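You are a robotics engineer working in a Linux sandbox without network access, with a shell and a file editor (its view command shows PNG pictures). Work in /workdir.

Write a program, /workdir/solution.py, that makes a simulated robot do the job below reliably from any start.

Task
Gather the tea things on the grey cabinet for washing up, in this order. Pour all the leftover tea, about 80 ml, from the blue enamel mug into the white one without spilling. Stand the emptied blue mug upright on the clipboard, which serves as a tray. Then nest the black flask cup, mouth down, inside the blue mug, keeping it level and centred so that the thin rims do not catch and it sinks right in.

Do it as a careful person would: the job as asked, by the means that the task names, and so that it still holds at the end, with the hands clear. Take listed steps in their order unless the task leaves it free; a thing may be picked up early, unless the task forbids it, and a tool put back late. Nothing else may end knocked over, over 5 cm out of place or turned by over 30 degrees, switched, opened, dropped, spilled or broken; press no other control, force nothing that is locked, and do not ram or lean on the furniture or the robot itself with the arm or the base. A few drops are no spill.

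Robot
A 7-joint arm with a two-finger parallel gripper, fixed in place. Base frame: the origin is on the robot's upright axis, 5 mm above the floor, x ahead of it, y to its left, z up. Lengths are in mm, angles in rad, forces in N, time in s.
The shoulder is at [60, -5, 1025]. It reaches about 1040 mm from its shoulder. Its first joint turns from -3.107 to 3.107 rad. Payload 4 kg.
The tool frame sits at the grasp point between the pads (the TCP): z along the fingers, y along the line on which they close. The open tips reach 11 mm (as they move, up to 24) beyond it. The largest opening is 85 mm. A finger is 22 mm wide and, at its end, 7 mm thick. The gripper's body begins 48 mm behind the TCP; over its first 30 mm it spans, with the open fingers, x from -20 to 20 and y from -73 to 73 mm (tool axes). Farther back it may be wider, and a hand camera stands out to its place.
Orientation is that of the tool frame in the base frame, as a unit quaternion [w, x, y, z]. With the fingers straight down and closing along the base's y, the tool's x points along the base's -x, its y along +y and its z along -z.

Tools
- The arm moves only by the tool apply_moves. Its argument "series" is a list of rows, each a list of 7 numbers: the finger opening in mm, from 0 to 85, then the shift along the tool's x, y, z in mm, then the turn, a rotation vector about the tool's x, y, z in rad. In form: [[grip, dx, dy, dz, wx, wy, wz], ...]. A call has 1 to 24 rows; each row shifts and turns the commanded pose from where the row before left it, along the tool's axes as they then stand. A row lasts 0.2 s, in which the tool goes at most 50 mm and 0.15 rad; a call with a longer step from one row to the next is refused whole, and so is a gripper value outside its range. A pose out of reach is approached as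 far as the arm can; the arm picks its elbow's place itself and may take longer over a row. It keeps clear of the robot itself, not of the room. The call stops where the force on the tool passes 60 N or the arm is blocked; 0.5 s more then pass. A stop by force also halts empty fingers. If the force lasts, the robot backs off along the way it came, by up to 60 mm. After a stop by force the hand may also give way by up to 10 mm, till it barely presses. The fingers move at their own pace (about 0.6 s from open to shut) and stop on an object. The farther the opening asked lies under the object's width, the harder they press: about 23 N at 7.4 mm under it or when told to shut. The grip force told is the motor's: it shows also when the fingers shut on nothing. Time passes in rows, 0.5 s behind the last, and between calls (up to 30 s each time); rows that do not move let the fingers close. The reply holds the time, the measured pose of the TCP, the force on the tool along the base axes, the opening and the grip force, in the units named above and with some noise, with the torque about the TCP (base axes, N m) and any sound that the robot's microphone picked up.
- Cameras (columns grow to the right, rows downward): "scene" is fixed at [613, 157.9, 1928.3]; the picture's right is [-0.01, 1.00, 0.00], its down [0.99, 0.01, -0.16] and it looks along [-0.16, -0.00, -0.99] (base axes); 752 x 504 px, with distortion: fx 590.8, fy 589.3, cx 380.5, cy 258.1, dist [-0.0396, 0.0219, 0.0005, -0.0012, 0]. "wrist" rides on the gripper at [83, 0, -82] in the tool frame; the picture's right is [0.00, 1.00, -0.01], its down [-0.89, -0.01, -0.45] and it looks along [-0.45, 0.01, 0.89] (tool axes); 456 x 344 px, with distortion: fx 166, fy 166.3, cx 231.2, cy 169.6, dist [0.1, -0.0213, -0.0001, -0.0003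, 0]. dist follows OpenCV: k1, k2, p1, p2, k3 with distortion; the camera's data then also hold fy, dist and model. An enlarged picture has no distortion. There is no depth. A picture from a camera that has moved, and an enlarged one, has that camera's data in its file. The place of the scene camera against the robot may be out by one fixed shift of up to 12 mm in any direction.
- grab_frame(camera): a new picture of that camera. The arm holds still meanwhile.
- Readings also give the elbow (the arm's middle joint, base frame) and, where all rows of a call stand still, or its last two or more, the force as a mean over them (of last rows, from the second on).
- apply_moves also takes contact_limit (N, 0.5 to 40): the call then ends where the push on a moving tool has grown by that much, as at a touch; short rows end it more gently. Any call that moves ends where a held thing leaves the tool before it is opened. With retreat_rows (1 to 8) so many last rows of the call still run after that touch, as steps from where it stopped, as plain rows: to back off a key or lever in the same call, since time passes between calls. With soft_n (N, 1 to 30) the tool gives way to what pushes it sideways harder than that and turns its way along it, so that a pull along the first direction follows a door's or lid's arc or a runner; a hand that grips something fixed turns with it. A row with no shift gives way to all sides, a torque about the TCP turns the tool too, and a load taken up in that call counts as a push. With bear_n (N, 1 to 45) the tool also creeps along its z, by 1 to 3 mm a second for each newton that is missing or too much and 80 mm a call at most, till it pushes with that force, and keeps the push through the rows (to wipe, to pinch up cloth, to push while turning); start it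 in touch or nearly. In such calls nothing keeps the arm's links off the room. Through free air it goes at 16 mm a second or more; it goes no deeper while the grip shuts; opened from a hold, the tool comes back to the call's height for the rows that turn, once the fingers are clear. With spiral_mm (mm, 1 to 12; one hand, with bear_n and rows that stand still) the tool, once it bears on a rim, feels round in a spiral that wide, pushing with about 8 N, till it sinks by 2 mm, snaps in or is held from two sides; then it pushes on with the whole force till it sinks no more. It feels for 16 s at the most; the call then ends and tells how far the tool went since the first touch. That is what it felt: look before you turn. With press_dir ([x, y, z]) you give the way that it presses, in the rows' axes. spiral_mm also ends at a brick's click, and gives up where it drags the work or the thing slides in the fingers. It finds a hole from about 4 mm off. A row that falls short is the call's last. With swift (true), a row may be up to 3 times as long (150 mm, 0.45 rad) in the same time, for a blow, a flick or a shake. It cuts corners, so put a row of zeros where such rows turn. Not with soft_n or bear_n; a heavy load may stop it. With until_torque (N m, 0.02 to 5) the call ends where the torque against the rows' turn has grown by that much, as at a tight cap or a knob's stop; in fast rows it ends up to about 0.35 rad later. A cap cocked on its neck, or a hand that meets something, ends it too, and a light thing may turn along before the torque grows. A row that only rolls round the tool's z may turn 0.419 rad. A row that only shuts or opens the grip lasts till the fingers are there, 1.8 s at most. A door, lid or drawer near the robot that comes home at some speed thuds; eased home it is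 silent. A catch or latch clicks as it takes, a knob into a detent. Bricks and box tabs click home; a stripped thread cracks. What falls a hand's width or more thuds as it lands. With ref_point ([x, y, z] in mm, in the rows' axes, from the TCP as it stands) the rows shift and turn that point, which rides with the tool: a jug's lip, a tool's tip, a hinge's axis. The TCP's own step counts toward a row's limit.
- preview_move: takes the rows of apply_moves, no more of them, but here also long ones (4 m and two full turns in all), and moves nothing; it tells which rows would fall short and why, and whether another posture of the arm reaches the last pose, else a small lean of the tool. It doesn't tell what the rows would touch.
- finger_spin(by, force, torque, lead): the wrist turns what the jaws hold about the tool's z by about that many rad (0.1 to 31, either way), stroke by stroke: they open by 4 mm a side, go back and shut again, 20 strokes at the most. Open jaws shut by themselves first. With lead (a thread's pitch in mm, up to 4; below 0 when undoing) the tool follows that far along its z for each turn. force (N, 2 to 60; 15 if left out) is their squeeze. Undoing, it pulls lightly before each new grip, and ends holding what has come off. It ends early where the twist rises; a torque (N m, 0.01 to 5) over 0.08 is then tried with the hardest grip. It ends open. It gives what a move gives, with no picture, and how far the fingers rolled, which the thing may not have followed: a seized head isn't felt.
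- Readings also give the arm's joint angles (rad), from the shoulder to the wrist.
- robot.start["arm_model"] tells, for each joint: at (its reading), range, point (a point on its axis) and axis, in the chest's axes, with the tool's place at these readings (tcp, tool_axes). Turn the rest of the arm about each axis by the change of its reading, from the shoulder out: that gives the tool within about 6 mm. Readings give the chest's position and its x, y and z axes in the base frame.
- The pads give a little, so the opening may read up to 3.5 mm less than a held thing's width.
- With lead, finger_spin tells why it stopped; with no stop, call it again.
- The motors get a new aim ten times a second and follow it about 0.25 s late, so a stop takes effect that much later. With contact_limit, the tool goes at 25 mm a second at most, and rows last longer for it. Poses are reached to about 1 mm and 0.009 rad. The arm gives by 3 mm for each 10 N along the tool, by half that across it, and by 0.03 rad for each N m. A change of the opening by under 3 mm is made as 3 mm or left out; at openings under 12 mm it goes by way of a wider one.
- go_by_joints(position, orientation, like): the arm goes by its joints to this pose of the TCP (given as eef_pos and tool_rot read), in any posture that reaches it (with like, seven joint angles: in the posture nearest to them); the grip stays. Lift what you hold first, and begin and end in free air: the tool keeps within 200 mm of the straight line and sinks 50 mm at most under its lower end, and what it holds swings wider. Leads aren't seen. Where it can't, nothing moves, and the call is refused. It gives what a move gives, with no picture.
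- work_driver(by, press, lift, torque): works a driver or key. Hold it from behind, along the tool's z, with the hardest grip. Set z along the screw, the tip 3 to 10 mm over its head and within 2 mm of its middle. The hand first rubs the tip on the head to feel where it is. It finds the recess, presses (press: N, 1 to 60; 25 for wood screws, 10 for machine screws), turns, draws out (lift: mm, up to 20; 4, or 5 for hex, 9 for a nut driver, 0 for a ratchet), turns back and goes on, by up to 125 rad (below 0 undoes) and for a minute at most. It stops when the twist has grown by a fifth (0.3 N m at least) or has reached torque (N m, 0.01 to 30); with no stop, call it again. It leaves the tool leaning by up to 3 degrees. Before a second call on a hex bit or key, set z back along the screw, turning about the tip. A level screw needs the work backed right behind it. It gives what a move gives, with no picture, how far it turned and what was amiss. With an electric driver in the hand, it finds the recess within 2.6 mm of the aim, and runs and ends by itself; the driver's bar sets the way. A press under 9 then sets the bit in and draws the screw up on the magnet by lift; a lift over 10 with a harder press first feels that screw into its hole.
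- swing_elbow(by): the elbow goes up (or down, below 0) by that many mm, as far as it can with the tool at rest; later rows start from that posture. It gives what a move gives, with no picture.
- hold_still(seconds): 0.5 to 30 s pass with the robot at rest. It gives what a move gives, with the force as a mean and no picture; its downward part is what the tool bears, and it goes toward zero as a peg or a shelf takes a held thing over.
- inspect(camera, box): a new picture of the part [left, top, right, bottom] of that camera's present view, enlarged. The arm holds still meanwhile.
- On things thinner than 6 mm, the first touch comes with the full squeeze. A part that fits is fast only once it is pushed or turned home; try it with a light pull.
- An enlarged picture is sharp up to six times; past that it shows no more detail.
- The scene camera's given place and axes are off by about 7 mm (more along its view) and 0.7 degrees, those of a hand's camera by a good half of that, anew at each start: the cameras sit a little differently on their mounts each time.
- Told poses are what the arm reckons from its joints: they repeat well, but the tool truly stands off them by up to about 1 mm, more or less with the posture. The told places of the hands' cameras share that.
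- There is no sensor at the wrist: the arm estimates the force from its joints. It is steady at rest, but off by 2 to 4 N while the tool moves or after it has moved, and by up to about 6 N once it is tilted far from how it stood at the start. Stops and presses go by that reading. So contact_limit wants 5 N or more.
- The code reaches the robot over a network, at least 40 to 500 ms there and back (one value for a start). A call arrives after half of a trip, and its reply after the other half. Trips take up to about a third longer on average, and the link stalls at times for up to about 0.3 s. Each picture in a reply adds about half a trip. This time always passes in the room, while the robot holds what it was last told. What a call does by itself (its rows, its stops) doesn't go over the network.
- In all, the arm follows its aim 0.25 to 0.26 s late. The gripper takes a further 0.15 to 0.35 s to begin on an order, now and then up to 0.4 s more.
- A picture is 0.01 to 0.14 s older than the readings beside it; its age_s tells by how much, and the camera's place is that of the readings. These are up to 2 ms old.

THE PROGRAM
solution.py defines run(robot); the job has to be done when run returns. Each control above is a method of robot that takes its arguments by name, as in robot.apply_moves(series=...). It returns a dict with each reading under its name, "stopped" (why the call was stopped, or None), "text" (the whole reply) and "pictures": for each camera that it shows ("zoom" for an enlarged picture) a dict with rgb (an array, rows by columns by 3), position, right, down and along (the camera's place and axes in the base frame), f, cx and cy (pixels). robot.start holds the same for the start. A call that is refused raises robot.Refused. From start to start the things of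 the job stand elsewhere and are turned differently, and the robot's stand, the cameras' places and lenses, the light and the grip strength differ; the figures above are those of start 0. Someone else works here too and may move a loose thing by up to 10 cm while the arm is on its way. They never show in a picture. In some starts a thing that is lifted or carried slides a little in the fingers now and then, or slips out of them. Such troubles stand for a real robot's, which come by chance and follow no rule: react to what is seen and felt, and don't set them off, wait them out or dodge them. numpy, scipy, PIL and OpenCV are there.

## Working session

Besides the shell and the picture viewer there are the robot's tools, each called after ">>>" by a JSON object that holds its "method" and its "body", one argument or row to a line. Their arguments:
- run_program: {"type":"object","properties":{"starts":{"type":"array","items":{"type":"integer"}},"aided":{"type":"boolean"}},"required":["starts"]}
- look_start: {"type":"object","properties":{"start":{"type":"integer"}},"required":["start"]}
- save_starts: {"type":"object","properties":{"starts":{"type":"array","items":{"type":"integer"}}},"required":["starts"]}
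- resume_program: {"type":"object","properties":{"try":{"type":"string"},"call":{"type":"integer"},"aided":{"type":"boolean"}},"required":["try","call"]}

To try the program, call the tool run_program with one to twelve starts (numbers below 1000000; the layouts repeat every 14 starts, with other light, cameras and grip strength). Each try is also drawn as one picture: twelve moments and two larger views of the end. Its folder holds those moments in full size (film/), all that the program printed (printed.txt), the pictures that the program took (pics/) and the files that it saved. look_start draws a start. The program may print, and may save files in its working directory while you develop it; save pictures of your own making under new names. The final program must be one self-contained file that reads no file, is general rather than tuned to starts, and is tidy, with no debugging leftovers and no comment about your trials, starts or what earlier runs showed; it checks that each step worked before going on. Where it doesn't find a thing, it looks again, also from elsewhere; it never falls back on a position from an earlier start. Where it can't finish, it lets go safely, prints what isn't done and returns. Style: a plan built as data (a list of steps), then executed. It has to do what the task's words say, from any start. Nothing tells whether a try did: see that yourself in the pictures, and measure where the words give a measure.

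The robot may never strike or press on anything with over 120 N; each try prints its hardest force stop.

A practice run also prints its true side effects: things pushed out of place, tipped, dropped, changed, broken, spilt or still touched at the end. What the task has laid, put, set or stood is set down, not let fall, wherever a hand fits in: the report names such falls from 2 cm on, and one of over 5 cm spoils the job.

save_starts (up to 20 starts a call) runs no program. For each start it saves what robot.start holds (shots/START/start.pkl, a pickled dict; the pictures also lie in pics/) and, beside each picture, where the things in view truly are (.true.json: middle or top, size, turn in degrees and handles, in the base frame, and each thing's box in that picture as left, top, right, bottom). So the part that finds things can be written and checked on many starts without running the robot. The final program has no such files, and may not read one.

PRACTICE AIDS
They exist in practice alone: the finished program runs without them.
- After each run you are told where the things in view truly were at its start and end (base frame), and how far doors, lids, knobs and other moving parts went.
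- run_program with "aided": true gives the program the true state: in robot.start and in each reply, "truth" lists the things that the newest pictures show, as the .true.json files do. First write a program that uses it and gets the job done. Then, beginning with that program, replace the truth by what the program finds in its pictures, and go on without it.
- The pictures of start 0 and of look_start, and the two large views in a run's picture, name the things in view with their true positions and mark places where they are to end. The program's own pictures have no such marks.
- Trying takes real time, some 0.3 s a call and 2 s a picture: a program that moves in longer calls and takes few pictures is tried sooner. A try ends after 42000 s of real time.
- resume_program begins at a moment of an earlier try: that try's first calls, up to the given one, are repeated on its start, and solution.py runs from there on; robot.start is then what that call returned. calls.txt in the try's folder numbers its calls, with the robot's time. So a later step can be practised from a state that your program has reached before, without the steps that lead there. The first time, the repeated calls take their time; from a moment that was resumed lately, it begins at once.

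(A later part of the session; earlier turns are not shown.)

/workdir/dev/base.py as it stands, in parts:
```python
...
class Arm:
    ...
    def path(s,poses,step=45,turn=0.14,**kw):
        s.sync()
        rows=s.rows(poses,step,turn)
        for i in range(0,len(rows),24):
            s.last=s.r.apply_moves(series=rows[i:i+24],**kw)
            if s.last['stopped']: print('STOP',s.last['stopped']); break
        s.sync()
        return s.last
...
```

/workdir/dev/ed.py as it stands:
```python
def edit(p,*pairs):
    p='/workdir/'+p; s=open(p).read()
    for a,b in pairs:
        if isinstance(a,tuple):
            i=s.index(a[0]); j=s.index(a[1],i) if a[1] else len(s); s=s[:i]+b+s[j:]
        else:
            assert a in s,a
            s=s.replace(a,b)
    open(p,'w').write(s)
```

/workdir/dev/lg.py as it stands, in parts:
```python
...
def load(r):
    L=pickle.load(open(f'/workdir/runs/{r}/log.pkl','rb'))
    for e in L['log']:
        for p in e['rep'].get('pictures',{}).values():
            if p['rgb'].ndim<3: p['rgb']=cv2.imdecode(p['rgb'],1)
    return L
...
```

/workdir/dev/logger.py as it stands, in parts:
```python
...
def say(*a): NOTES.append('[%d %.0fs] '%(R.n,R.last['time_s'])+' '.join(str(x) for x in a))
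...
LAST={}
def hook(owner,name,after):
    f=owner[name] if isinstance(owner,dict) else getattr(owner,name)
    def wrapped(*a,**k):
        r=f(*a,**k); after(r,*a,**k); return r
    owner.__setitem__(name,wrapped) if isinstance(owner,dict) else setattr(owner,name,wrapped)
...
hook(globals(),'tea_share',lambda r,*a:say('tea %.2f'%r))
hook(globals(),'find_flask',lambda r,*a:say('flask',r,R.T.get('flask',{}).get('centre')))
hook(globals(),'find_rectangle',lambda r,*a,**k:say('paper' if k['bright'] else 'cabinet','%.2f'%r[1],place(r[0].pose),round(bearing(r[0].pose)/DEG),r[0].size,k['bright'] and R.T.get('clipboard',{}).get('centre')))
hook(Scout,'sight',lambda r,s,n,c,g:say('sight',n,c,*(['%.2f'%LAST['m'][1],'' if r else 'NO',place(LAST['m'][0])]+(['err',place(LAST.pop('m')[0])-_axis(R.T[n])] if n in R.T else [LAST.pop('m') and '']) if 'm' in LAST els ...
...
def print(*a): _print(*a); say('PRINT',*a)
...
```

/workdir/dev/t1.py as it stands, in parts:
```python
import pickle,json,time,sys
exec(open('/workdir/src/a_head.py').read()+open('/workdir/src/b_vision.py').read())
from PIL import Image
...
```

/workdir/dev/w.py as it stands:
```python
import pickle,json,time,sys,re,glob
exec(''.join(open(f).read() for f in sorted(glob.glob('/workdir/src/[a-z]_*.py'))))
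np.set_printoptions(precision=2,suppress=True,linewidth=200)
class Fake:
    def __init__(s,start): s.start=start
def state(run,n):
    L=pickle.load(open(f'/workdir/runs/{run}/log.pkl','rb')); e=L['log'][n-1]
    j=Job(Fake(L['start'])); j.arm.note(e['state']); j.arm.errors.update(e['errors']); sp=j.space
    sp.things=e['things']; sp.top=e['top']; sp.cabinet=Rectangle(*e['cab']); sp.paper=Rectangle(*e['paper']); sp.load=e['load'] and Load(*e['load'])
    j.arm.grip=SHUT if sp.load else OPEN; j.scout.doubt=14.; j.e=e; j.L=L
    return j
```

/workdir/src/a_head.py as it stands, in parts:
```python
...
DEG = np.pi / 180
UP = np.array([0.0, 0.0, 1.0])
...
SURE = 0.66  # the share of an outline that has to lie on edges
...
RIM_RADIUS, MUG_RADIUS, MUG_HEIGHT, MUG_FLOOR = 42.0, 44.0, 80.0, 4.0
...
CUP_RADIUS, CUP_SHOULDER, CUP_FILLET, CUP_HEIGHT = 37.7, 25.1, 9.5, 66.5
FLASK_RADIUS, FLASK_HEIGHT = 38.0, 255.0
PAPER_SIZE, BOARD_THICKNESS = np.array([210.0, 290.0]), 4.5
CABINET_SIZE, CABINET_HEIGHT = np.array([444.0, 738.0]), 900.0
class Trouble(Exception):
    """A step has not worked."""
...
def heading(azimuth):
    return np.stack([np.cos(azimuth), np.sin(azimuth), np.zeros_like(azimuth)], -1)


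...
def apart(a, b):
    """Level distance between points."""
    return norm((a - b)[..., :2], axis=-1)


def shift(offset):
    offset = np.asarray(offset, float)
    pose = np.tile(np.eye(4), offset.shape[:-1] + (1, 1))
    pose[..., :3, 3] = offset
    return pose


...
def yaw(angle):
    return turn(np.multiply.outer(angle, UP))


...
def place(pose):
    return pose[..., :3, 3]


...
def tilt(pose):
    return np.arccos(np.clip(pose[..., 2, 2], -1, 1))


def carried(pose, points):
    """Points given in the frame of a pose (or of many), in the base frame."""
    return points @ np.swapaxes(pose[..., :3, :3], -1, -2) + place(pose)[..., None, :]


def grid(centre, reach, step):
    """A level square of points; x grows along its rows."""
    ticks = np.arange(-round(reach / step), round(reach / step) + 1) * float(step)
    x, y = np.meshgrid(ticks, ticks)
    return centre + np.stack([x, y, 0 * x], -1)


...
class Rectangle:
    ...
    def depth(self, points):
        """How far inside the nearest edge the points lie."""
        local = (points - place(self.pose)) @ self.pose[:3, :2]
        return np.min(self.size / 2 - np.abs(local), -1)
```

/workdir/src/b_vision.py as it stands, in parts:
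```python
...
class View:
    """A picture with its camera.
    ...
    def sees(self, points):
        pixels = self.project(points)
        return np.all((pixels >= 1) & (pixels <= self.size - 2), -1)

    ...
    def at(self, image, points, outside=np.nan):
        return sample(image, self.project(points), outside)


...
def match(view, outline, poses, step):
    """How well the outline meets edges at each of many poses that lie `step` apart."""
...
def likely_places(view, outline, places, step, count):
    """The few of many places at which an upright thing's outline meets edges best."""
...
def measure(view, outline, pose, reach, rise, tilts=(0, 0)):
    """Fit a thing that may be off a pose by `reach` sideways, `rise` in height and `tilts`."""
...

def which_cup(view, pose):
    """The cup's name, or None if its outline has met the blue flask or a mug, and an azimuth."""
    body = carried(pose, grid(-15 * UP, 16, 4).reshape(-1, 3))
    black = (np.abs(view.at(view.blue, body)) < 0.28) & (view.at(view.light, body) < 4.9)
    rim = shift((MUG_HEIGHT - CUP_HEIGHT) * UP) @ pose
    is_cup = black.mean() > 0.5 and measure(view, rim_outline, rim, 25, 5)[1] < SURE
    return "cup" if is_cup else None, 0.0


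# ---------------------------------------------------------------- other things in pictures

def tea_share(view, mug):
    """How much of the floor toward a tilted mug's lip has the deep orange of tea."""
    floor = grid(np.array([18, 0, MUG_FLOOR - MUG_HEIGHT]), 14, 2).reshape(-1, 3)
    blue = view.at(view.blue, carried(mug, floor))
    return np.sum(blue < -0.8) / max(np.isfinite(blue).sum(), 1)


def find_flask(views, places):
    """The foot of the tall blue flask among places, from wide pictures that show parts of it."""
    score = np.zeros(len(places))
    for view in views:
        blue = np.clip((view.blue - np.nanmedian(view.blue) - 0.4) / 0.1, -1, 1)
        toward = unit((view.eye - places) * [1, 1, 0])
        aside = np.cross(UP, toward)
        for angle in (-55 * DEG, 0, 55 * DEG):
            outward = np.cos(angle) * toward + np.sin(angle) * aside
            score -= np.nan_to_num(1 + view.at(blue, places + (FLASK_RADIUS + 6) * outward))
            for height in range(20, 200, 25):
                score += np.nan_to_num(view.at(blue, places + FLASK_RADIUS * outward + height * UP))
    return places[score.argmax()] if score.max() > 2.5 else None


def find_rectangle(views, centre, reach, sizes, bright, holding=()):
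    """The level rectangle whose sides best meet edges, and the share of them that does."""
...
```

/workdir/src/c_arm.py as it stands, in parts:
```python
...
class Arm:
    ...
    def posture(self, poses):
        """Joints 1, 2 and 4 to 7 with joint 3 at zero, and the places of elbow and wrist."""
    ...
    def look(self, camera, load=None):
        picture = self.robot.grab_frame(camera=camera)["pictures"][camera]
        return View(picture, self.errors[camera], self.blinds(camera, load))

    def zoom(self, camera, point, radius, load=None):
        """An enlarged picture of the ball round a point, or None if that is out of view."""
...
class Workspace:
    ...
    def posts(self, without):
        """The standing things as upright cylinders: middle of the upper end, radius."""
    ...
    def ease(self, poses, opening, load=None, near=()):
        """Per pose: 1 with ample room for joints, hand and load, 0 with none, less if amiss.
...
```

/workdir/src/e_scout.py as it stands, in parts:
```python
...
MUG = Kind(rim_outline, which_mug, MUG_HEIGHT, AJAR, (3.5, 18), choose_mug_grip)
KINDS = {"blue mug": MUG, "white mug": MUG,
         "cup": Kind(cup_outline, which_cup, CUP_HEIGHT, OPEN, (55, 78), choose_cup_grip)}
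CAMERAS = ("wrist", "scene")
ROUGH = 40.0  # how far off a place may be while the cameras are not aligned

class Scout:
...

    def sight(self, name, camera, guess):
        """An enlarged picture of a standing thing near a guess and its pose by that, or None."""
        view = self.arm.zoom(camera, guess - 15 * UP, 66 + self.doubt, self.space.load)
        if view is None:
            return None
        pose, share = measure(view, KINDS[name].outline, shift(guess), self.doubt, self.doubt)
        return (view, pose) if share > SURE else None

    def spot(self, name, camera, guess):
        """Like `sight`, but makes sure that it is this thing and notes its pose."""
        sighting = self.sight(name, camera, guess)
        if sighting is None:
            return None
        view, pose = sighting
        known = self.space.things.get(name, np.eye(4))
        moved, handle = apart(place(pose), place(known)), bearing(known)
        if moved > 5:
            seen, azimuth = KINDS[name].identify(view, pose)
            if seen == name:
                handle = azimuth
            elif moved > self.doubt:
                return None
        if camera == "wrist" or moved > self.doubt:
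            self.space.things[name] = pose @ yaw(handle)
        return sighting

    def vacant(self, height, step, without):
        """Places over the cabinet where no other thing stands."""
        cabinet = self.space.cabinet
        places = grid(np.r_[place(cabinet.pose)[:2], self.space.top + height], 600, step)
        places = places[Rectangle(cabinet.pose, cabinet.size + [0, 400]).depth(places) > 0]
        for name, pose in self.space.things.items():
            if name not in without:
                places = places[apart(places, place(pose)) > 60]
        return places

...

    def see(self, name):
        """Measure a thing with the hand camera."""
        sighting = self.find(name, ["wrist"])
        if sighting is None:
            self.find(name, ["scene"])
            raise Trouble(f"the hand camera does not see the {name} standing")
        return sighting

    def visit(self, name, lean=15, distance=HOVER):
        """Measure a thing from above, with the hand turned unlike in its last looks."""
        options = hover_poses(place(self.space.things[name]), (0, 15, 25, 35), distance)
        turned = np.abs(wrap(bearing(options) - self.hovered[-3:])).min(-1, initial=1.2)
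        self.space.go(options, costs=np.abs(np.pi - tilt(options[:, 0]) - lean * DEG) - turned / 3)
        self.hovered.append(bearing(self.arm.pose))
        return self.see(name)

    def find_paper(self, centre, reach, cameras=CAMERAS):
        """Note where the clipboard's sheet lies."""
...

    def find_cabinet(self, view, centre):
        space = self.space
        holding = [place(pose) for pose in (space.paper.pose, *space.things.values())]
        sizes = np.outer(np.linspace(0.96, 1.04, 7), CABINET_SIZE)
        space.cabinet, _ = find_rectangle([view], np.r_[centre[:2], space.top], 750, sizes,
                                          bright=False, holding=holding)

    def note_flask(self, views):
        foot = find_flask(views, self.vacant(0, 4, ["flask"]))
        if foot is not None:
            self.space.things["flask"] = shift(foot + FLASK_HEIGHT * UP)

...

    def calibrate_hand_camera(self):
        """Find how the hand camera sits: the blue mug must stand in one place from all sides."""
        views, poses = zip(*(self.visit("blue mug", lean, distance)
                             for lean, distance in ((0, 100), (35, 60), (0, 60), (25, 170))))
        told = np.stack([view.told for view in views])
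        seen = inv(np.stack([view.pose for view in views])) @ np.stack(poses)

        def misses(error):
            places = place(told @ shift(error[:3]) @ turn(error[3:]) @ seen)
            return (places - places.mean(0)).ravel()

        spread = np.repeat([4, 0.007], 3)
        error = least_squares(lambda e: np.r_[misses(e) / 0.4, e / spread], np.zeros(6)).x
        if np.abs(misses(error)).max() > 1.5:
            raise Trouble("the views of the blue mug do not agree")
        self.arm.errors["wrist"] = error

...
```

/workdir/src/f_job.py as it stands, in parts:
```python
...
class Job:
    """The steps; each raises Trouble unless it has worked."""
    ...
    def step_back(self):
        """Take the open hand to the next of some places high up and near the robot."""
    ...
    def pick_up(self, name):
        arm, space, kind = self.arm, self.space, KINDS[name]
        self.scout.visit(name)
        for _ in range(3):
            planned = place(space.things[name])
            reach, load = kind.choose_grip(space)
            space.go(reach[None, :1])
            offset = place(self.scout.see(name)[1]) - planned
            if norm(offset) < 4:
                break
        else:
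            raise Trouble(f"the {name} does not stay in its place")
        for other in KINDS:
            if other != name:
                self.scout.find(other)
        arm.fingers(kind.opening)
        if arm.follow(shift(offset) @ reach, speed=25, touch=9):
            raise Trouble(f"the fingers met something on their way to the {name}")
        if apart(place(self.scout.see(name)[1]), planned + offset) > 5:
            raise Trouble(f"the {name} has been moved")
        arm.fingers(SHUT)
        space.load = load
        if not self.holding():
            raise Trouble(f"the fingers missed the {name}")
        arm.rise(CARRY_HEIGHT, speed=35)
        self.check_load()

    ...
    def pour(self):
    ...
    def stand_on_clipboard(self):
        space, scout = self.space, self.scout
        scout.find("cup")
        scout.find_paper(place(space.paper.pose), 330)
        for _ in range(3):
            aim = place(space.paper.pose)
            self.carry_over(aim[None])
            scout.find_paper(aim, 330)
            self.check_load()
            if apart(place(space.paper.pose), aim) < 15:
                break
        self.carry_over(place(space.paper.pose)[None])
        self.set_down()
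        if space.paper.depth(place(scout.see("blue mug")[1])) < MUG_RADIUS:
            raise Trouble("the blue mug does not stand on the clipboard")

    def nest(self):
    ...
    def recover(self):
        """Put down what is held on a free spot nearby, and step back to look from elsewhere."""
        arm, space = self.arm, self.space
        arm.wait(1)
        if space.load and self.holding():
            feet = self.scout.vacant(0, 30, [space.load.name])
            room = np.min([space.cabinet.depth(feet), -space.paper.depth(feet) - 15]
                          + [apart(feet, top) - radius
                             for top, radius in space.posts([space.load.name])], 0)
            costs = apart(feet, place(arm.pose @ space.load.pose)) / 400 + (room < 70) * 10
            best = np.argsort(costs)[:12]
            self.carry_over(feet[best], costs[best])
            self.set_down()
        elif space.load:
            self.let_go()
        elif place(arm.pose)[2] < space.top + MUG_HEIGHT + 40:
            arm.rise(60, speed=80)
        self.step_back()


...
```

View /workdir/tmp/a.png

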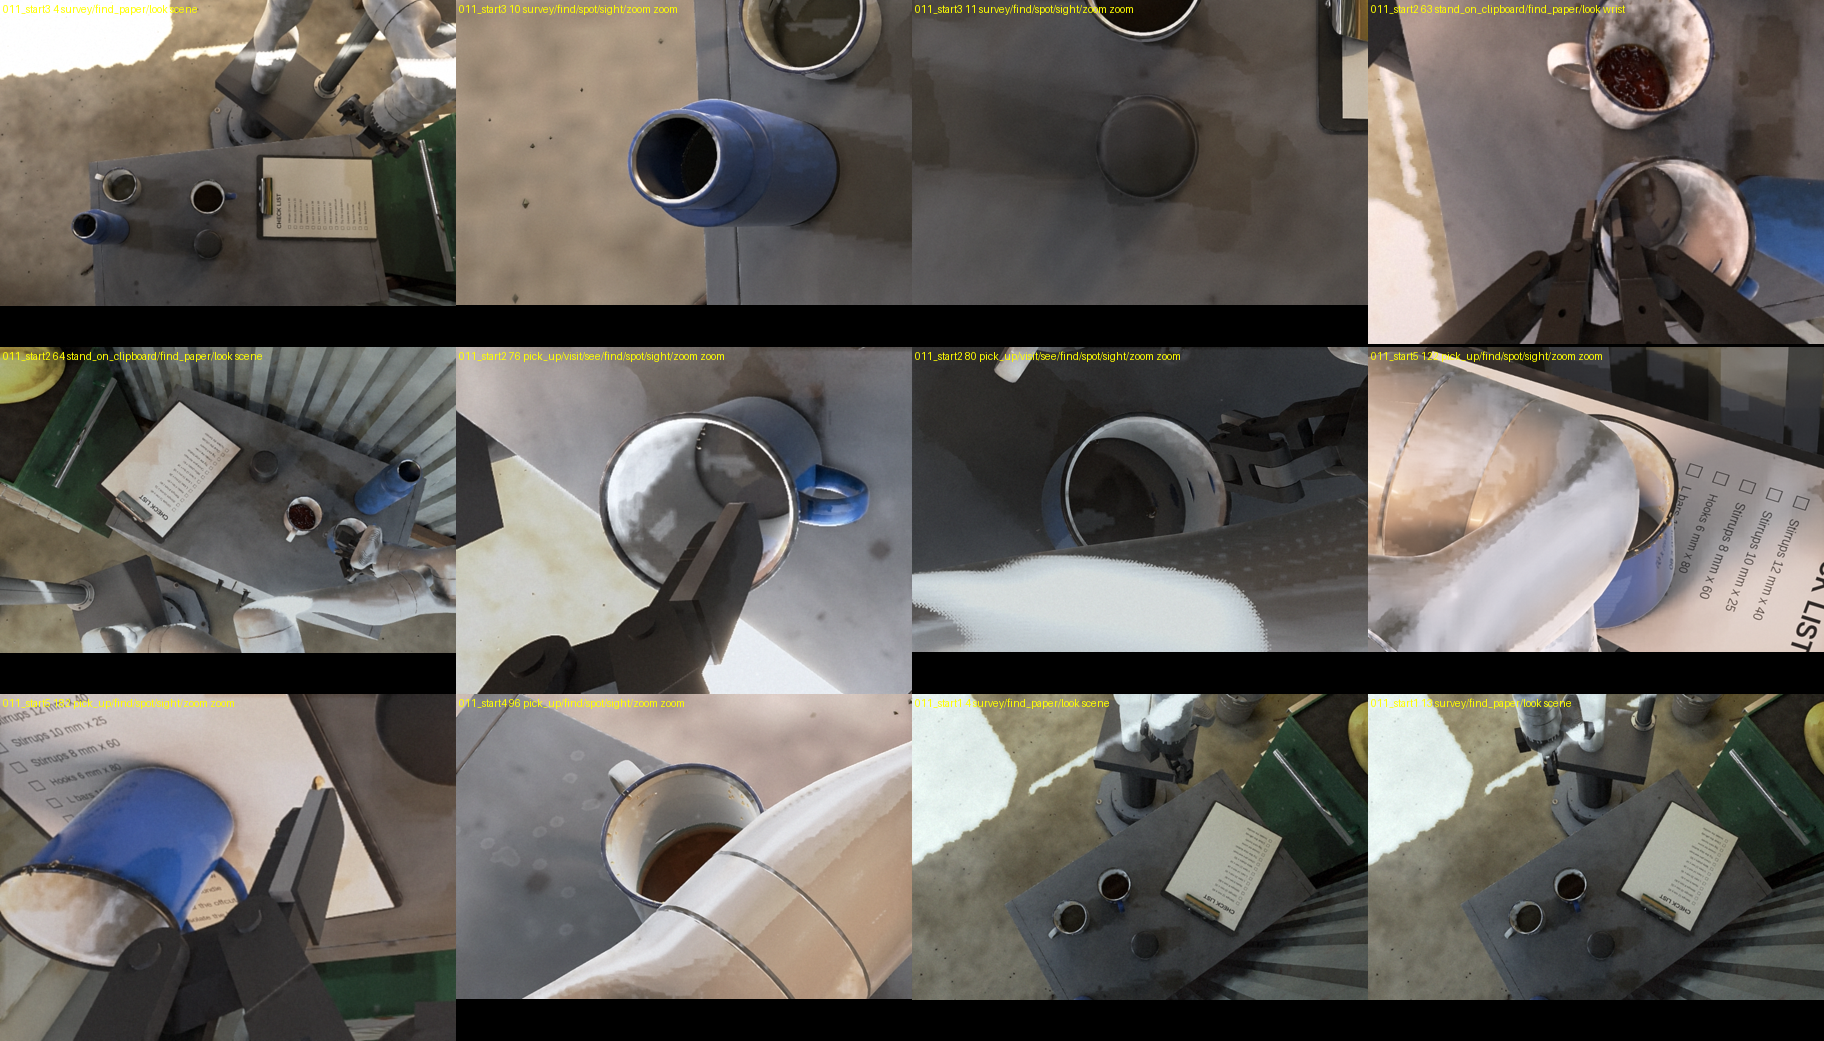

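```bash
cd /workdir/dev && cat t4.py | head -50; cat > v6.py <<'E'
exec(open('w.py').read())
def ax(t):
    p=np.array(t['centre'])-(14.5*heading(t['yaw']*DEG) if t['name']=='enamel mug' else 0); p[2]=t['foot_top_z'][1]; return p
for s in range(0,42):
    st=pickle.load(open(f'/workdir/shots/{s}/start.pkl','rb'))
    T=json.load(open(glob.glob(f'/workdir/shots/{s}/pics/*scene.true.json')[0]))['things']
    v=View(st['pictures']['scene'],np.zeros(6)); c=[t for t in T if t['name']=='clipboard']
    if not c: continue
    o=[]; t0=time.time()
    for name,out,h in(('enamel mug',rim_outline,80),('flask cup',cup_outline,66)):
        P=grid(np.r_[c[0]['centre'][:2],900+h],620,3).reshape(-1,3); P=P[(apart(P,np.array(c[0]['centre']))<620)&v.sees(P)&(apart(P,0)>250)&(apart(P,0)<900)]
        B=likely_places(v,out,P,3,5); sc=match(v,out,shift(np.array(B)),3)
        o.append(' '.join('%.2f%s'%(x,''.join({'enamel mug':'M','flask cup':'C'}.get(t['name'],'') for t in T if apart(ax(t),b)<40) or '.') for x,b in zip(sc,B)))
    print(s,*o,'%.1fs'%(time.time()-t0),sep=' | ')
E
python3 v6.py
```

```text
from t1 import *
exec(open('/workdir/src/c_arm.py').read()+open('/workdir/src/d_pour.py').read())
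FL=[(846,63),(957,44),(788,122),(710,-20),(795,155),(794,250),(803,202),(881,79),(797,90),(770,25),(675,-505),(821,102),(668,-460),(815,148)]
CAB=[(550,232,49),(620,195,44),(538,210,47),(510,222,45),(555,270,47),(527,320,51),(550,254,49),(572,191,47),(580,214,48),(557,265,50),(523,-203,6),(515,195,42),(514,-188,5),(557,303,52)]
class Fake:
    def __init__(s,i): s.start=pickle.load(open(f'/workdir/shots/{i}/start.pkl','rb'))
def world(i):
    arm=Arm(Fake(i)); sp=Workspace(arm); B,W,K,C,T=truth(i)
    sp.top=B[2]-80
    sp.things={'blue mug':shift(B)@yaw(T[0]['yaw']*DEG),'white mug':shift(W)@yaw(T[1]['yaw']*DEG),'cup':shift(C),'flask':shift([*FL[i%14],sp.top+255])}
    c=CAB[i%14]; sp.cabinet=Rectangle(shift([c[0],c[1],sp.top])@yaw(c[2]*DEG),CABINET_SIZE)
    sp.paper=Rectangle(shift([K[0],K[1],sp.top+4.5])@yaw(T[2]['yaw']*DEG),PAPER_SIZE)
    return arm,sp
def trial(arm,sp,v=True):
    t=time.time(); out=trial.out=[]
    def go(opts,**k):
        i,w=sp.choose(opts,**k); e=sp.ease(opts[i],arm.width,sp.load,k.get('near',())).min(); we=sp.ease(w,arm.width,sp.load).min()
        arm.pose=opts[i,0]; out.append('%.1f/%.1f(%d,%d)'%(e,we,len(w),w[:,2,3].max()-max(w[0,2,3],w[-1,2,3]))); return i
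    go(hover_poses(place(sp.things['blue mug']),(0,15,30)))
    reach,load=choose_mug_grip(sp); arm.grip=arm.width=AJAR
    go(reach[None],near=['blue mug'])
    sp.load=load; arm.width=10; arm.pose=shift(UP*CARRY_HEIGHT)@reach[-1]
    P=pour_poses(sp,load,around(36)); i=go(load.tool(P),near=['white mug'],costs=pour_costs(sp,P))
    out.append('worth %.2f pick %d pour %d lean %d side %d'%(choose_mug_grip.worth,bearing(reach[-1]@load.pose)/DEG,i*10,round(180-tilt(reach[0])/DEG),np.sign(np.linalg.inv(load.pose)[1,3])))
    out.append(str((place(P[i]@shift([42,0,0]))[[0,9,12,14,16,18,23],2]-sp.top-80).round()))
    if v: print(np.column_stack([arm.posture(load.tool(P[i]))[0],sp.ease(load.tool(P[i]),10,load,['white mug'])])[::3])
    go(load.tool(shift(place(sp.paper.pose)+np.outer([105,80],UP))@yaw(around(36))[:,None]))
    sp.load=None; arm.grip=arm.width=OPEN; sp.things['blue mug']=shift(place(sp.paper.pose)+UP*80); arm.pose=shift(UP*10)@arm.pose@shift(UP*-60)
    leans=np.repeat([0,8,14,20,30],24)*DEG
    G=np.stack([sp.things['cup']@yaw(a)@cup_grip(l) for l,a in zip(leans,np.tile(around(24),5))])
    i=go(shift(np.outer([45,20,0],UP))@G[:,None],near=['cup'],costs=leans); out.append('cuplean %d'%round(leans[i]/DEG))
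    sp.load=Load('cup',np.linalg.inv(cup_grip(leans[i])),cup_points()); arm.pose=shift(UP*-17)@arm.pose; arm.width=70
    go(sp.load.tool((sp.things['blue mug']@yaw(around(24)))[:,None]@shift([[-70,0,85],[0,0,85],[0,0,10]])),near=['blue mug'])
    return ' '.join(out)+' t%.1f'%(time.time()-t)
if __name__=='__main__':
  for i in range(14):
    try: print(i,trial(*world(i),i in (1,3)))
    except Trouble as e: print(i,'TROUBLE',e,trial.out)
0 | 0.40M 0.34M 0.29. 0.24. 0.20C | 0.41M 0.37C 0.37M 0.31. 0.26. | 3.2s
1 | 0.39M 0.35M 0.21. 0.17. 0.17. | 0.38M 0.37M 0.30C 0.24. 0.20. | 3.3s
2 | 0.37M 0.36M 0.27C 0.22. 0.18. | 0.42M 0.33M 0.32C 0.28. 0.27. | 3.0s
3 | 0.41M 0.37M 0.25. 0.23. 0.22. | 0.47M 0.37M 0.31C 0.31. 0.29. | 2.9s
4 | 0.38M 0.29M 0.25. 0.23. 0.21. | 0.34M 0.26M 0.25. 0.23M 0.23. | 2.8s
5 | 0.40M 0.37M 0.27. 0.20. 0.19. | 0.38M 0.34C 0.34M 0.33. 0.20. | 3.0s
6 | 0.37M 0.34M 0.32. 0.25. 0.21. | 0.42M 0.35. 0.33M 0.32C 0.23. | 3.6s
7 | 0.38M 0.34M 0.32C 0.23. 0.21. | 0.48M 0.40C 0.40M 0.29. 0.26. | 3.6s
8 | 0.37M 0.35. 0.35M 0.31C 0.26. | 0.40M 0.39M 0.38. 0.38C 0.31. | 3.2s
9 | 0.40M 0.35M 0.33C 0.19M 0.18. | 0.36C 0.36M 0.30M 0.29. 0.24. | 2.9s
10 | 0.38M 0.34M 0.26C 0.19. 0.19. | 0.44M 0.35C 0.33M 0.28. 0.23. | 3.1s
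11 | 0.37M 0.37M 0.28. 0.22. 0.22C | 0.43M 0.43M 0.34C 0.28. 0.24. | 3.2s
12 | 0.38M 0.33M 0.29C 0.23M 0.20. | 0.38M 0.33M 0.30C 0.27. 0.24. | 2.4s
13 | 0.40M 0.38M 0.30C 0.23. 0.22. | 0.40M 0.38M 0.36C 0.30. 0.26. | 2.8s
14 | 0.34M 0.34M 0.24C 0.20. 0.18. | 0.37M 0.34C 0.29M 0.28. 0.23. | 2.7s
15 | 0.39M 0.35M 0.32C 0.19. 0.18. | 0.43M 0.40C 0.35M 0.21. 0.20. | 2.8s
16 | 0.39M 0.37M 0.32C 0.27. 0.21. | 0.44M 0.40M 0.35C 0.22. 0.22. | 3.3s
17 | 0.41M 0.35M 0.30. 0.27C 0.23. | 0.47M 0.41C 0.40M 0.31. 0.24. | 3.1s
18 | 0.38M 0.37M 0.25. 0.19. 0.18. | 0.38M 0.35C 0.34M 0.31. 0.30. | 2.8s
19 | 0.38M 0.36M 0.30. 0.25C 0.24. | 0.42M 0.40M 0.29. 0.27C 0.23. | 3.1s
20 | 0.38M 0.37M 0.28. 0.21. 0.19. | 0.46M 0.38C 0.37M 0.29. 0.26. | 3.6s
21 | 0.36M 0.35M 0.32C 0.26. 0.21. | 0.41C 0.33M 0.30M 0.26. 0.22. | 2.4s
22 | 0.37M 0.33M 0.26C 0.26. 0.21. | 0.40M 0.33C 0.31M 0.26. 0.24. | 2.9s
23 | 0.41M 0.36M 0.25C 0.18. 0.17. | 0.42C 0.36M 0.31M 0.26. 0.20. | 2.8s
24 | 0.41M 0.34M 0.22. 0.22C 0.22. | 0.49M 0.39M 0.34C 0.30. 0.27. | 3.6s
25 | 0.38M 0.34M 0.22. 0.20. 0.20. | 0.44M 0.35M 0.30C 0.23. 0.20. | 3.4s
26 | 0.34M 0.32M 0.25. 0.25C 0.21. | 0.33C 0.33M 0.31M 0.27. 0.26M | 2.7s
27 | 0.41M 0.38M 0.29C 0.24. 0.20. | 0.42M 0.37M 0.35C 0.25. 0.20. | 3.2s
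28 | 0.39M 0.37M 0.27C 0.25. 0.19. | 0.40C 0.35M 0.27M 0.27M 0.26. | 2.7s
29 | 0.39M 0.39M 0.29C 0.21. 0.19. | 0.46M 0.44M 0.33C 0.26. 0.21. | 3.0s
30 | 0.39M 0.37M 0.29C 0.24. 0.23. | 0.43C 0.37M 0.34M 0.25. 0.22. | 3.2s
31 | 0.38M 0.29M 0.24C 0.23. 0.21. | 0.34M 0.32M 0.31C 0.30. 0.21. | 2.9s
32 | 0.38M 0.31M 0.28M 0.26C 0.21. | 0.40C 0.35M 0.29M 0.25. 0.23. | 2.9s
33 | 0.34. 0.33M 0.30M 0.27C 0.25. | 0.37. 0.36M 0.32M 0.31C 0.26. | 3.3s
34 | 0.38M 0.28M 0.21C 0.21. 0.20. | 0.35M 0.32C 0.28. 0.27M 0.26. | 3.1s
35 | 0.38M 0.34M 0.28C 0.21. 0.20. | 0.38M 0.34C 0.34M 0.27. 0.22. | 3.3s
36 | 0.41M 0.38M 0.32C 0.28. 0.26. | 0.40M 0.39C 0.37M 0.29. 0.25. | 3.3s
37 | 0.38M 0.33M 0.28C 0.18. 0.16. | 0.39M 0.34C 0.33M 0.31. 0.22. | 2.4s
38 | 0.36M 0.29M 0.25C 0.20. 0.20. | 0.45M 0.33M 0.31C 0.29. 0.24. | 2.6s
39 | 0.37M 0.31M 0.23C 0.23. 0.21. | 0.42M 0.36M 0.30. 0.29C 0.24. | 3.3s
40 | 0.37. 0.36M 0.32M 0.30C 0.22. | 0.38. 0.37M 0.32M 0.30C 0.23. | 3.7s
41 | 0.37M 0.33M 0.24C 0.22. 0.20. | 0.37M 0.33M 0.31C 0.31. 0.30. | 3.1s
```

```bash
cd /workdir/dev && python3 - <<'E'
from ed import edit
edit('src/b_vision.py',
(('def which_cup','# ---------------------------------------------------------------- other things'),'''def which_cup(view, pose):
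    """The cup's name, or None if its outline has met the blue flask or a mug, and an azimuth."""
    blue = view.at(view.blue, carried(pose, grid(-10 * UP, 36, 4).reshape(-1, 3))) > 0.25
    rim = shift((MUG_HEIGHT - CUP_HEIGHT) * UP) @ pose
    is_cup = blue.mean() < 0.12 and measure(view, rim_outline, rim, 25, 5)[1] < SURE
    return "cup" if is_cup else None, 0.0


'''),
("""    return places[score.argmax()] if score.max() > 2.5 else None
""","""    return score
"""),
('''def find_flask(views, places):
    """The foot of the tall blue flask among places, from wide pictures that show parts of it."""''',
'''def flask_score(views, places):
    """How much wide pictures speak for the tall blue flask standing at each of the places."""'''))
edit('src/e_scout.py',
(('    def sight(','    def spot('),'''    def sight(self, name, camera, guess):
        """An enlarged picture of a standing thing near a guess and its pose by that, or None."""
        kind = KINDS[name]
        guess = np.r_[guess[:2], self.space.top + kind.height]
        view = self.arm.zoom(camera, guess - 15 * UP, 66 + self.doubt, self.space.load)
        if view is None:
            return None
        rise = self.doubt if kind is MUG else 6  # the cup's outline tells little of its height
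        pose, share = measure(view, kind.outline, shift(guess), self.doubt, rise)
        return (view, pose) if share > SURE else None

'''),
(('    def vacant(','    def see('),'''    def vacant(self, name, height, step):
        """Places over the cabinet, whose ends are uncertain, where only this thing may stand."""
        space = self.space
        region = Rectangle(space.paper.pose, np.array([1200, 1200]))
        if space.cabinet:
            region = Rectangle(space.cabinet.pose, space.cabinet.size + [0, 400])
        places = grid(np.r_[place(region.pose)[:2], space.top + height], 600, step)
        places = places[(region.depth(places) > 0) & (np.abs(apart(places, 0) - 650) < 400)]
        for top, _ in space.posts([name, space.load and space.load.name]):
            places = places[apart(places, top) > 50]
        return places

    def find(self, name, cameras=CAMERAS, anywhere=True):
        """Look for a thing from here: at its last place, then near that or anywhere."""
        space, kind = self.space, KINDS[name]

        def guesses():
            if name in space.things:
                yield from ((camera, place(space.things[name])) for camera in cameras)
            places = self.vacant(name, kind.height, 3)
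            if not anywhere:
                places = places[apart(places, place(space.things[name])) < NEARBY]
            for camera in cameras:
                view = self.arm.look(camera, space.load)
                for guess in likely_places(view, kind.outline, places, 3, 4 if anywhere else 1):
                    yield camera, guess

        return next(filter(None, (self.spot(name, *guess) for guess in guesses())), None)

'''),
(('    def find_cabinet(','    def calibrate_hand'),'''    def note_flask(self, views, trust=0.0):
        """Note the flask's place; its last one stays unless another scores higher by `trust`."""
        things, feet = self.space.things, self.vacant("flask", 0, 4)
        least = 2.5
        if trust and "flask" in things:
            feet = feet[apart(feet, place(things["flask"])) < NEARBY]
            least = trust + flask_score(views, feet[apart(feet, place(things["flask"])) < 25]).max(initial=0)
        score = flask_score(views, feet)
        if score.max() > least:
            things["flask"] = shift(feet[score.argmax()] + FLASK_HEIGHT * UP)

    def take_stock(self, but=None):
        """Note what has been moved, as far as it shows from here."""
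        for name in KINDS:
            if name != but:
                self.find(name, CAMERAS[::-1], anywhere=False)
        if not self.space.load:
            self.note_flask([self.arm.look(camera) for camera in CAMERAS], trust=10)

    def survey(self):
        """Find everything roughly with the scene camera."""
        space, view = self.space, self.arm.look("scene")
        centre = view.eye + view.pose[:3, 2] * (space.top - view.eye[2]) / view.pose[2, 2]

        def found(name):
            if not self.find(name, ["scene"]):
                raise Trouble(f"the {name} is not in view")
            return place(space.things[name])

        space.things, space.cabinet = {}, None
        self.find_paper(centre, 660, ["scene"])
        mugs = [found("blue mug"), found("white mug")]
        space.top = np.mean(mugs, 0)[2] - MUG_HEIGHT
        sizes = np.outer(np.linspace(0.96, 1.04, 7), CABINET_SIZE)
        space.cabinet, _ = find_rectangle([view], np.r_[centre[:2], space.top], 750, sizes,
                                          bright=False, holding=[place(space.paper.pose), *mugs])
        self.note_flask([view])
        found("cup")

'''),
("ROUGH = 40.0","NEARBY = 125.0  # how far someone may have moved a thing\nROUGH = 40.0"),
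)
edit('src/f_job.py',
("""        for other in KINDS:
            if other != name:
                self.scout.find(other)
""","""        self.scout.take_stock(but=name)
"""),
('scout.find("cup")','scout.take_stock(but="blue mug")'),
("self.scout.vacant(0, 30, [space.load.name])","self.scout.vacant(space.load.name, 0, 30)"))
edit('dev/logger.py',(("hook(globals(),'find_flask'","hook(globals(),'find_rect"),"""hook(globals(),'flask_score',lambda r,*a:LAST.setdefault('f',[]).append('%.1f'%r.max(initial=-99)))
hook(Scout,'note_flask',lambda r,s,*a,**k:say('flask',*LAST.pop('f'),place(s.space.things.get('flask',np.eye(4))),R.T.get('flask',{}).get('centre')))
"""))
E
cat > k.py <<'E'
"""Kinematic stand-in: the real Job with ideal moves and true places."""
exec(open('w.py').read())
FL=[(846,63),(946,46),(780,121),(710,-20),(785,156),(789,253),(803,202),(881,79),(797,90),(770,25),(675,-505),(821,102),(668,-460),(815,148)]
CAB=[(550,232,49),(620,195,44),(538,210,47),(510,222,45),(555,270,47),(527,320,51),(550,254,49),(572,191,47),(580,214,48),(557,265,50),(523,-203,6),(515,195,42),(514,-188,5),(557,303,52)]
def ax(t):
    p=np.array(t['centre'])-(14.5*heading(t['yaw']*DEG) if t['name']=='enamel mug' else 0); p[2]=t['foot_top_z'][1]; return shift(p)@yaw(t['yaw']*DEG)
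def world(i,seed=0):
    j=Job(Fake(pickle.load(open(f'/workdir/shots/{i}/start.pkl','rb')))); sp,arm,sc=j.space,j.arm,j.scout
    T=json.load(open(glob.glob(f'/workdir/shots/{i}/pics/*scene.true.json')[0]))['things']
    M=[t for t in T if t['name']=='enamel mug']; g=lambda n:[t for t in T if t['name']==n][0]
    sp.top=M[0]['foot_top_z'][0]; rng=j.rng=np.random.default_rng(seed*100+i)
    sp.things={'blue mug':ax(M[0]),'white mug':ax(M[1]),'cup':ax(g('flask cup')),'flask':shift([*(FL[i%14]+rng.normal(0,7,2)*(seed>0)),sp.top+255])}
    c=CAB[i%14]; sp.cabinet=Rectangle(shift([c[0],c[1],sp.top])@yaw(c[2]*DEG),CABINET_SIZE)
    K=g('clipboard'); sp.paper=Rectangle(shift([*K['centre'][:2],sp.top+4.5])@yaw(K['yaw']*DEG),PAPER_SIZE)
    j.out=[]; j.path=[]
    def setpose(p): arm.pose=p; arm.angles=np.insert(arm.posture(p)[0],2,0)
    def follow(poses,speed=200,rate=.7,touch=None,**k):
        P=np.reshape(poses,(-1,4,4)); j.path.append(P); setpose(P[-1])
        if touch and sp.load and place(arm.pose@sp.load.pose)[2]-KINDS[sp.load.name].height<sp.top+2:
            setpose(shift(UP*(sp.top+3+KINDS[sp.load.name].height-place(arm.pose@sp.load.pose)[2]))@arm.pose); return True
        return False
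    def fingers(o): arm.grip=o; arm.width=o or (70 if arm.width>60 else 10)
    arm.follow=follow; arm.fingers=fingers; arm.take_posture=setpose
    arm.wait=arm.lift_elbow=arm.feel_in=sc.take_stock=sc.find_paper=lambda *a,**k:None
    sc.find=lambda n,*a,**k:(1,sp.things[n]); sc.watch_load=lambda:1
    globals()['tea_share']=lambda *a:0
    ch=sp.choose
    def choose(o,near=(),costs=0.):
        r=ch(o,near,costs); op=arm.width; w=r[1]
        j.out.append('%.1f/%.1f(%d,%d)'%(sp.ease(o[r[0]],op,sp.load,near).min(),sp.ease(w,op,sp.load).min(),len(w),w[:,2,3].max()-max(w[0,2,3],w[-1,2,3]))); return r
    sp.choose=choose
    return j
def move(j,name):
    sp=j.space
    for _ in range(200):
        p=shift(heading(j.rng.uniform(0,7))*j.rng.uniform(50,100))@sp.things[name]; x=place(p)
        pts=[(x,44)]+([(place(p@shift([59,0,0])),16)] if name!='cup' else [])
        if sp.cabinet.depth(x)>45 and sp.paper.depth(x)<-70 and all(apart(q,t)>r+a+15 for t,r in sp.posts([name]) for q,a in pts): sp.things[name]=p; return
def trial(i,seed=0,mv=None):
    j=world(i,seed); t=time.time(); o=j.out
    try:
        j.step_back()
        if mv: move(j,mv)
        j.scout.visit('white mug',distance=110); o.append('|B'); j.pick_up('blue mug'); o.append('lean%d|P'%round(180-tilt(j.space.load.pose)/DEG)); j.pour(); o.append('|S'); j.stand_on_clipboard()
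        o.append('|C'); j.pick_up('cup'); o.append('lean%d|N'%round(180-tilt(j.space.load.pose)/DEG)); j.nest(); j.scout.visit("blue mug", lean=25, distance=90); r='ok'
    except Trouble as e: r='TROUBLE '+str(e)
    print(i,seed,mv or '',r,' '.join(o).replace('1.0/1.0',''),'%.0fs'%(time.time()-t),flush=True); return j
if __name__=='__main__':
    for i in range(14): trial(i+28,int(sys.argv[1]),*sys.argv[2:])
E
(python3 k.py 0 > ../tmp/k0 2>&1 & python3 k.py 1 > ../tmp/k1 2>&1; wait; cat ../tmp/k0 ../tmp/k1)
```

```text
28 0  ok 1.0/0.6(28,0) |B (17,0) (25,0) lean30|P 1.0/0.9(26,74) |S (31,27) (3,0) |C (25,0) (8,0) (8,0) lean0|N 1.0/0.7(23,0) (35,0) 4s
29 0  ok 1.0/0.6(36,0) |B (21,0) (14,0) lean30|P 0.3/1.0(18,0) |S 1.0/0.6(39,0) (3,0) |C (29,0) (4,0) (4,0) lean14|N 1.0/0.6(28,0) (24,0) 3s
30 0  ok 1.0/0.6(24,0) |B 1.0/0.9(66,0) (20,0) lean40|P 1.0/0.9(24,0) |S 1.0/0.1(35,0) (3,0) |C (31,0) (8,0) (8,0) lean0|N 1.0/0.6(16,0) (32,0) 3s
31 0  ok 1.0/0.6(24,0) |B (21,0) 1.0/0.9(73,0) lean40|P 0.2/1.0(12,0) |S (31,0) (3,0) |C (25,0) (7,0) (7,0) lean0|N 1.0/0.6(28,0) (16,0) 3s
32 0  ok 1.0/0.6(20,0) |B (21,0) 1.0/0.9(56,0) lean30|P (21,0) |S (26,0) (3,0) |C (24,0) (9,0) (9,0) lean0|N 1.0/0.6(24,0) 0.8/0.8(35,0) 3s
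33 0  ok 1.0/0.6(27,0) |B (21,0) 1.0/0.8(62,0) lean30|P (12,0) |S (20,0) (3,0) |C (17,0) (7,0) (7,0) lean14|N 1.0/0.6(22,0) (13,0) 3s
34 0  ok 1.0/0.5(35,0) |B (21,0) (40,0) lean30|P (6,0) |S (22,0) (3,0) |C (22,0) (9,0) (9,0) lean0|N 1.0/0.6(21,0) (31,0) 2s
35 0  ok 0.6/0.6(7,0) 1.0/0.6(25,0) |B (17,0) 1.0/0.8(68,0) lean30|P (10,0) |S 1.0/0.9(26,0) (3,0) |C (20,0) (9,0) (9,0) lean0|N 1.0/0.7(28,0) (24,0) 3s
36 0  ok 1.0/0.6(21,0) |B (17,0) 1.0/0.8(62,0) lean30|P (18,0) |S (48,71) (3,0) |C (21,0) (5,0) (5,0) lean8|N 1.0/0.6(14,0) (33,0) 3s
37 0  ok 1.0/0.6(20,0) |B (17,0) 0.7/0.6(47,0) lean40|P 1.0/0.5(26,0) |S (46,71) (3,0) |C (39,0) (7,0) (7,0) lean0|N 1.0/0.6(20,0) (35,0) 4s
38 0  ok 0.6/0.6(7,0) 1.0/0.6(20,0) |B (21,0) (24,0) lean30|P (12,0) |S (27,0) (3,0) |C (40,0) (17,0) (17,0) lean8|N 1.0/0.7(34,0) (40,0) 2s
39 0  ok 0.6/0.6(7,0) 1.0/0.6(29,0) |B (17,0) (70,0) lean40|P 0.6/0.5(12,0) |S 1.0/0.6(33,26) (3,0) |C (21,0) (9,0) (9,0) lean0|N 1.0/0.7(30,0) (20,0) 2s
40 0  ok 1.0/0.6(31,0) |B (17,0) (69,0) lean30|P (10,0) |S (24,0) (3,0) |C (22,0) 0.9/0.9(4,0) 0.9/0.9(4,0) lean14|N 1.0/0.7(30,0) (24,0) 3s
41 0  TROUBLE there is no clear way within reach 1.0/0.6(33,0) |B (17,0) (22,0) lean30|P 1.0/0.8(21,0) |S 4s
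28 1  ok 1.0/0.6(28,0) |B (17,0) (25,0) lean30|P 1.0/0.9(26,74) |S (31,27) (3,0) |C (25,0) (8,0) (8,0) lean0|N 1.0/0.7(23,0) (35,0) 4s
29 1  ok 1.0/0.6(36,0) |B (21,0) (14,0) lean30|P 0.3/1.0(18,0) |S 1.0/0.6(39,0) (3,0) |C (29,0) (4,0) (4,0) lean14|N 1.0/0.6(28,0) (24,0) 3s
30 1  ok 1.0/0.6(24,0) |B 1.0/0.9(66,0) (20,0) lean40|P 1.0/0.9(24,0) |S 1.0/0.1(35,0) (3,0) |C (31,0) (8,0) (8,0) lean0|N 1.0/0.6(16,0) (32,0) 3s
31 1  ok 1.0/0.6(24,0) |B (21,0) 1.0/0.9(71,0) lean30|P 0.8/0.5(57,42) |S 1.0/0.5(43,0) (3,0) |C (48,0) (7,0) (7,0) lean0|N 1.0/0.7(30,0) (54,0) 3s
32 1  ok 1.0/0.6(20,0) |B (21,0) 1.0/0.9(56,0) lean30|P (21,0) |S (26,0) (3,0) |C (24,0) (9,0) (9,0) lean0|N 1.0/0.6(24,0) 0.8/0.8(35,0) 3s
33 1  ok 1.0/0.6(27,0) |B (21,0) 1.0/0.8(62,0) lean30|P (12,0) |S (20,0) (3,0) |C (17,0) (7,0) (7,0) lean14|N 1.0/0.6(22,0) (13,0) 3s
34 1  ok 1.0/0.5(35,0) |B (21,0) (40,0) lean30|P (6,0) |S (22,0) (3,0) |C (22,0) (9,0) (9,0) lean0|N 1.0/0.6(21,0) (31,0) 2s
35 1  ok 0.6/0.6(7,0) 1.0/0.6(25,0) |B (17,0) 1.0/0.8(68,0) lean30|P (10,0) |S 1.0/0.9(26,0) (3,0) |C (20,0) (9,0) (9,0) lean0|N 1.0/0.7(28,0) (24,0) 3s
36 1  ok 1.0/0.6(21,0) |B (17,0) 1.0/0.8(62,0) lean30|P (18,0) |S (48,71) (3,0) |C (21,0) (5,0) (5,0) lean8|N 1.0/0.6(14,0) (33,0) 3s
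37 1  ok 1.0/0.6(20,0) |B (17,0) 0.7/0.6(47,0) lean40|P 0.9/0.5(26,0) |S 1.0/0.9(46,71) (3,0) |C (39,0) (7,0) (7,0) lean0|N 1.0/0.6(20,0) (35,0) 4s
38 1  ok 0.6/0.6(7,0) 1.0/0.6(20,0) |B (21,0) (24,0) lean30|P (12,0) |S (27,0) (3,0) |C (40,0) (17,0) (17,0) lean8|N 1.0/0.7(34,0) (40,0) 2s
39 1  ok 0.6/0.6(7,0) 1.0/0.6(29,0) |B (17,0) (70,0) lean40|P 0.6/0.5(12,0) |S 1.0/0.6(33,26) (3,0) |C (21,0) (9,0) (9,0) lean0|N 1.0/0.7(30,0) (20,0) 2s
40 1  ok 1.0/0.6(31,0) |B (17,0) (69,0) lean30|P (10,0) |S (24,0) (3,0) |C (22,0) 0.9/0.9(4,0) 0.9/0.9(4,0) lean14|N 1.0/0.7(30,0) (24,0) 3s
41 1  TROUBLE there is no clear way within reach 1.0/0.6(33,0) |B (17,0) (22,0) lean30|P 1.0/0.8(21,0) |S 4s
```

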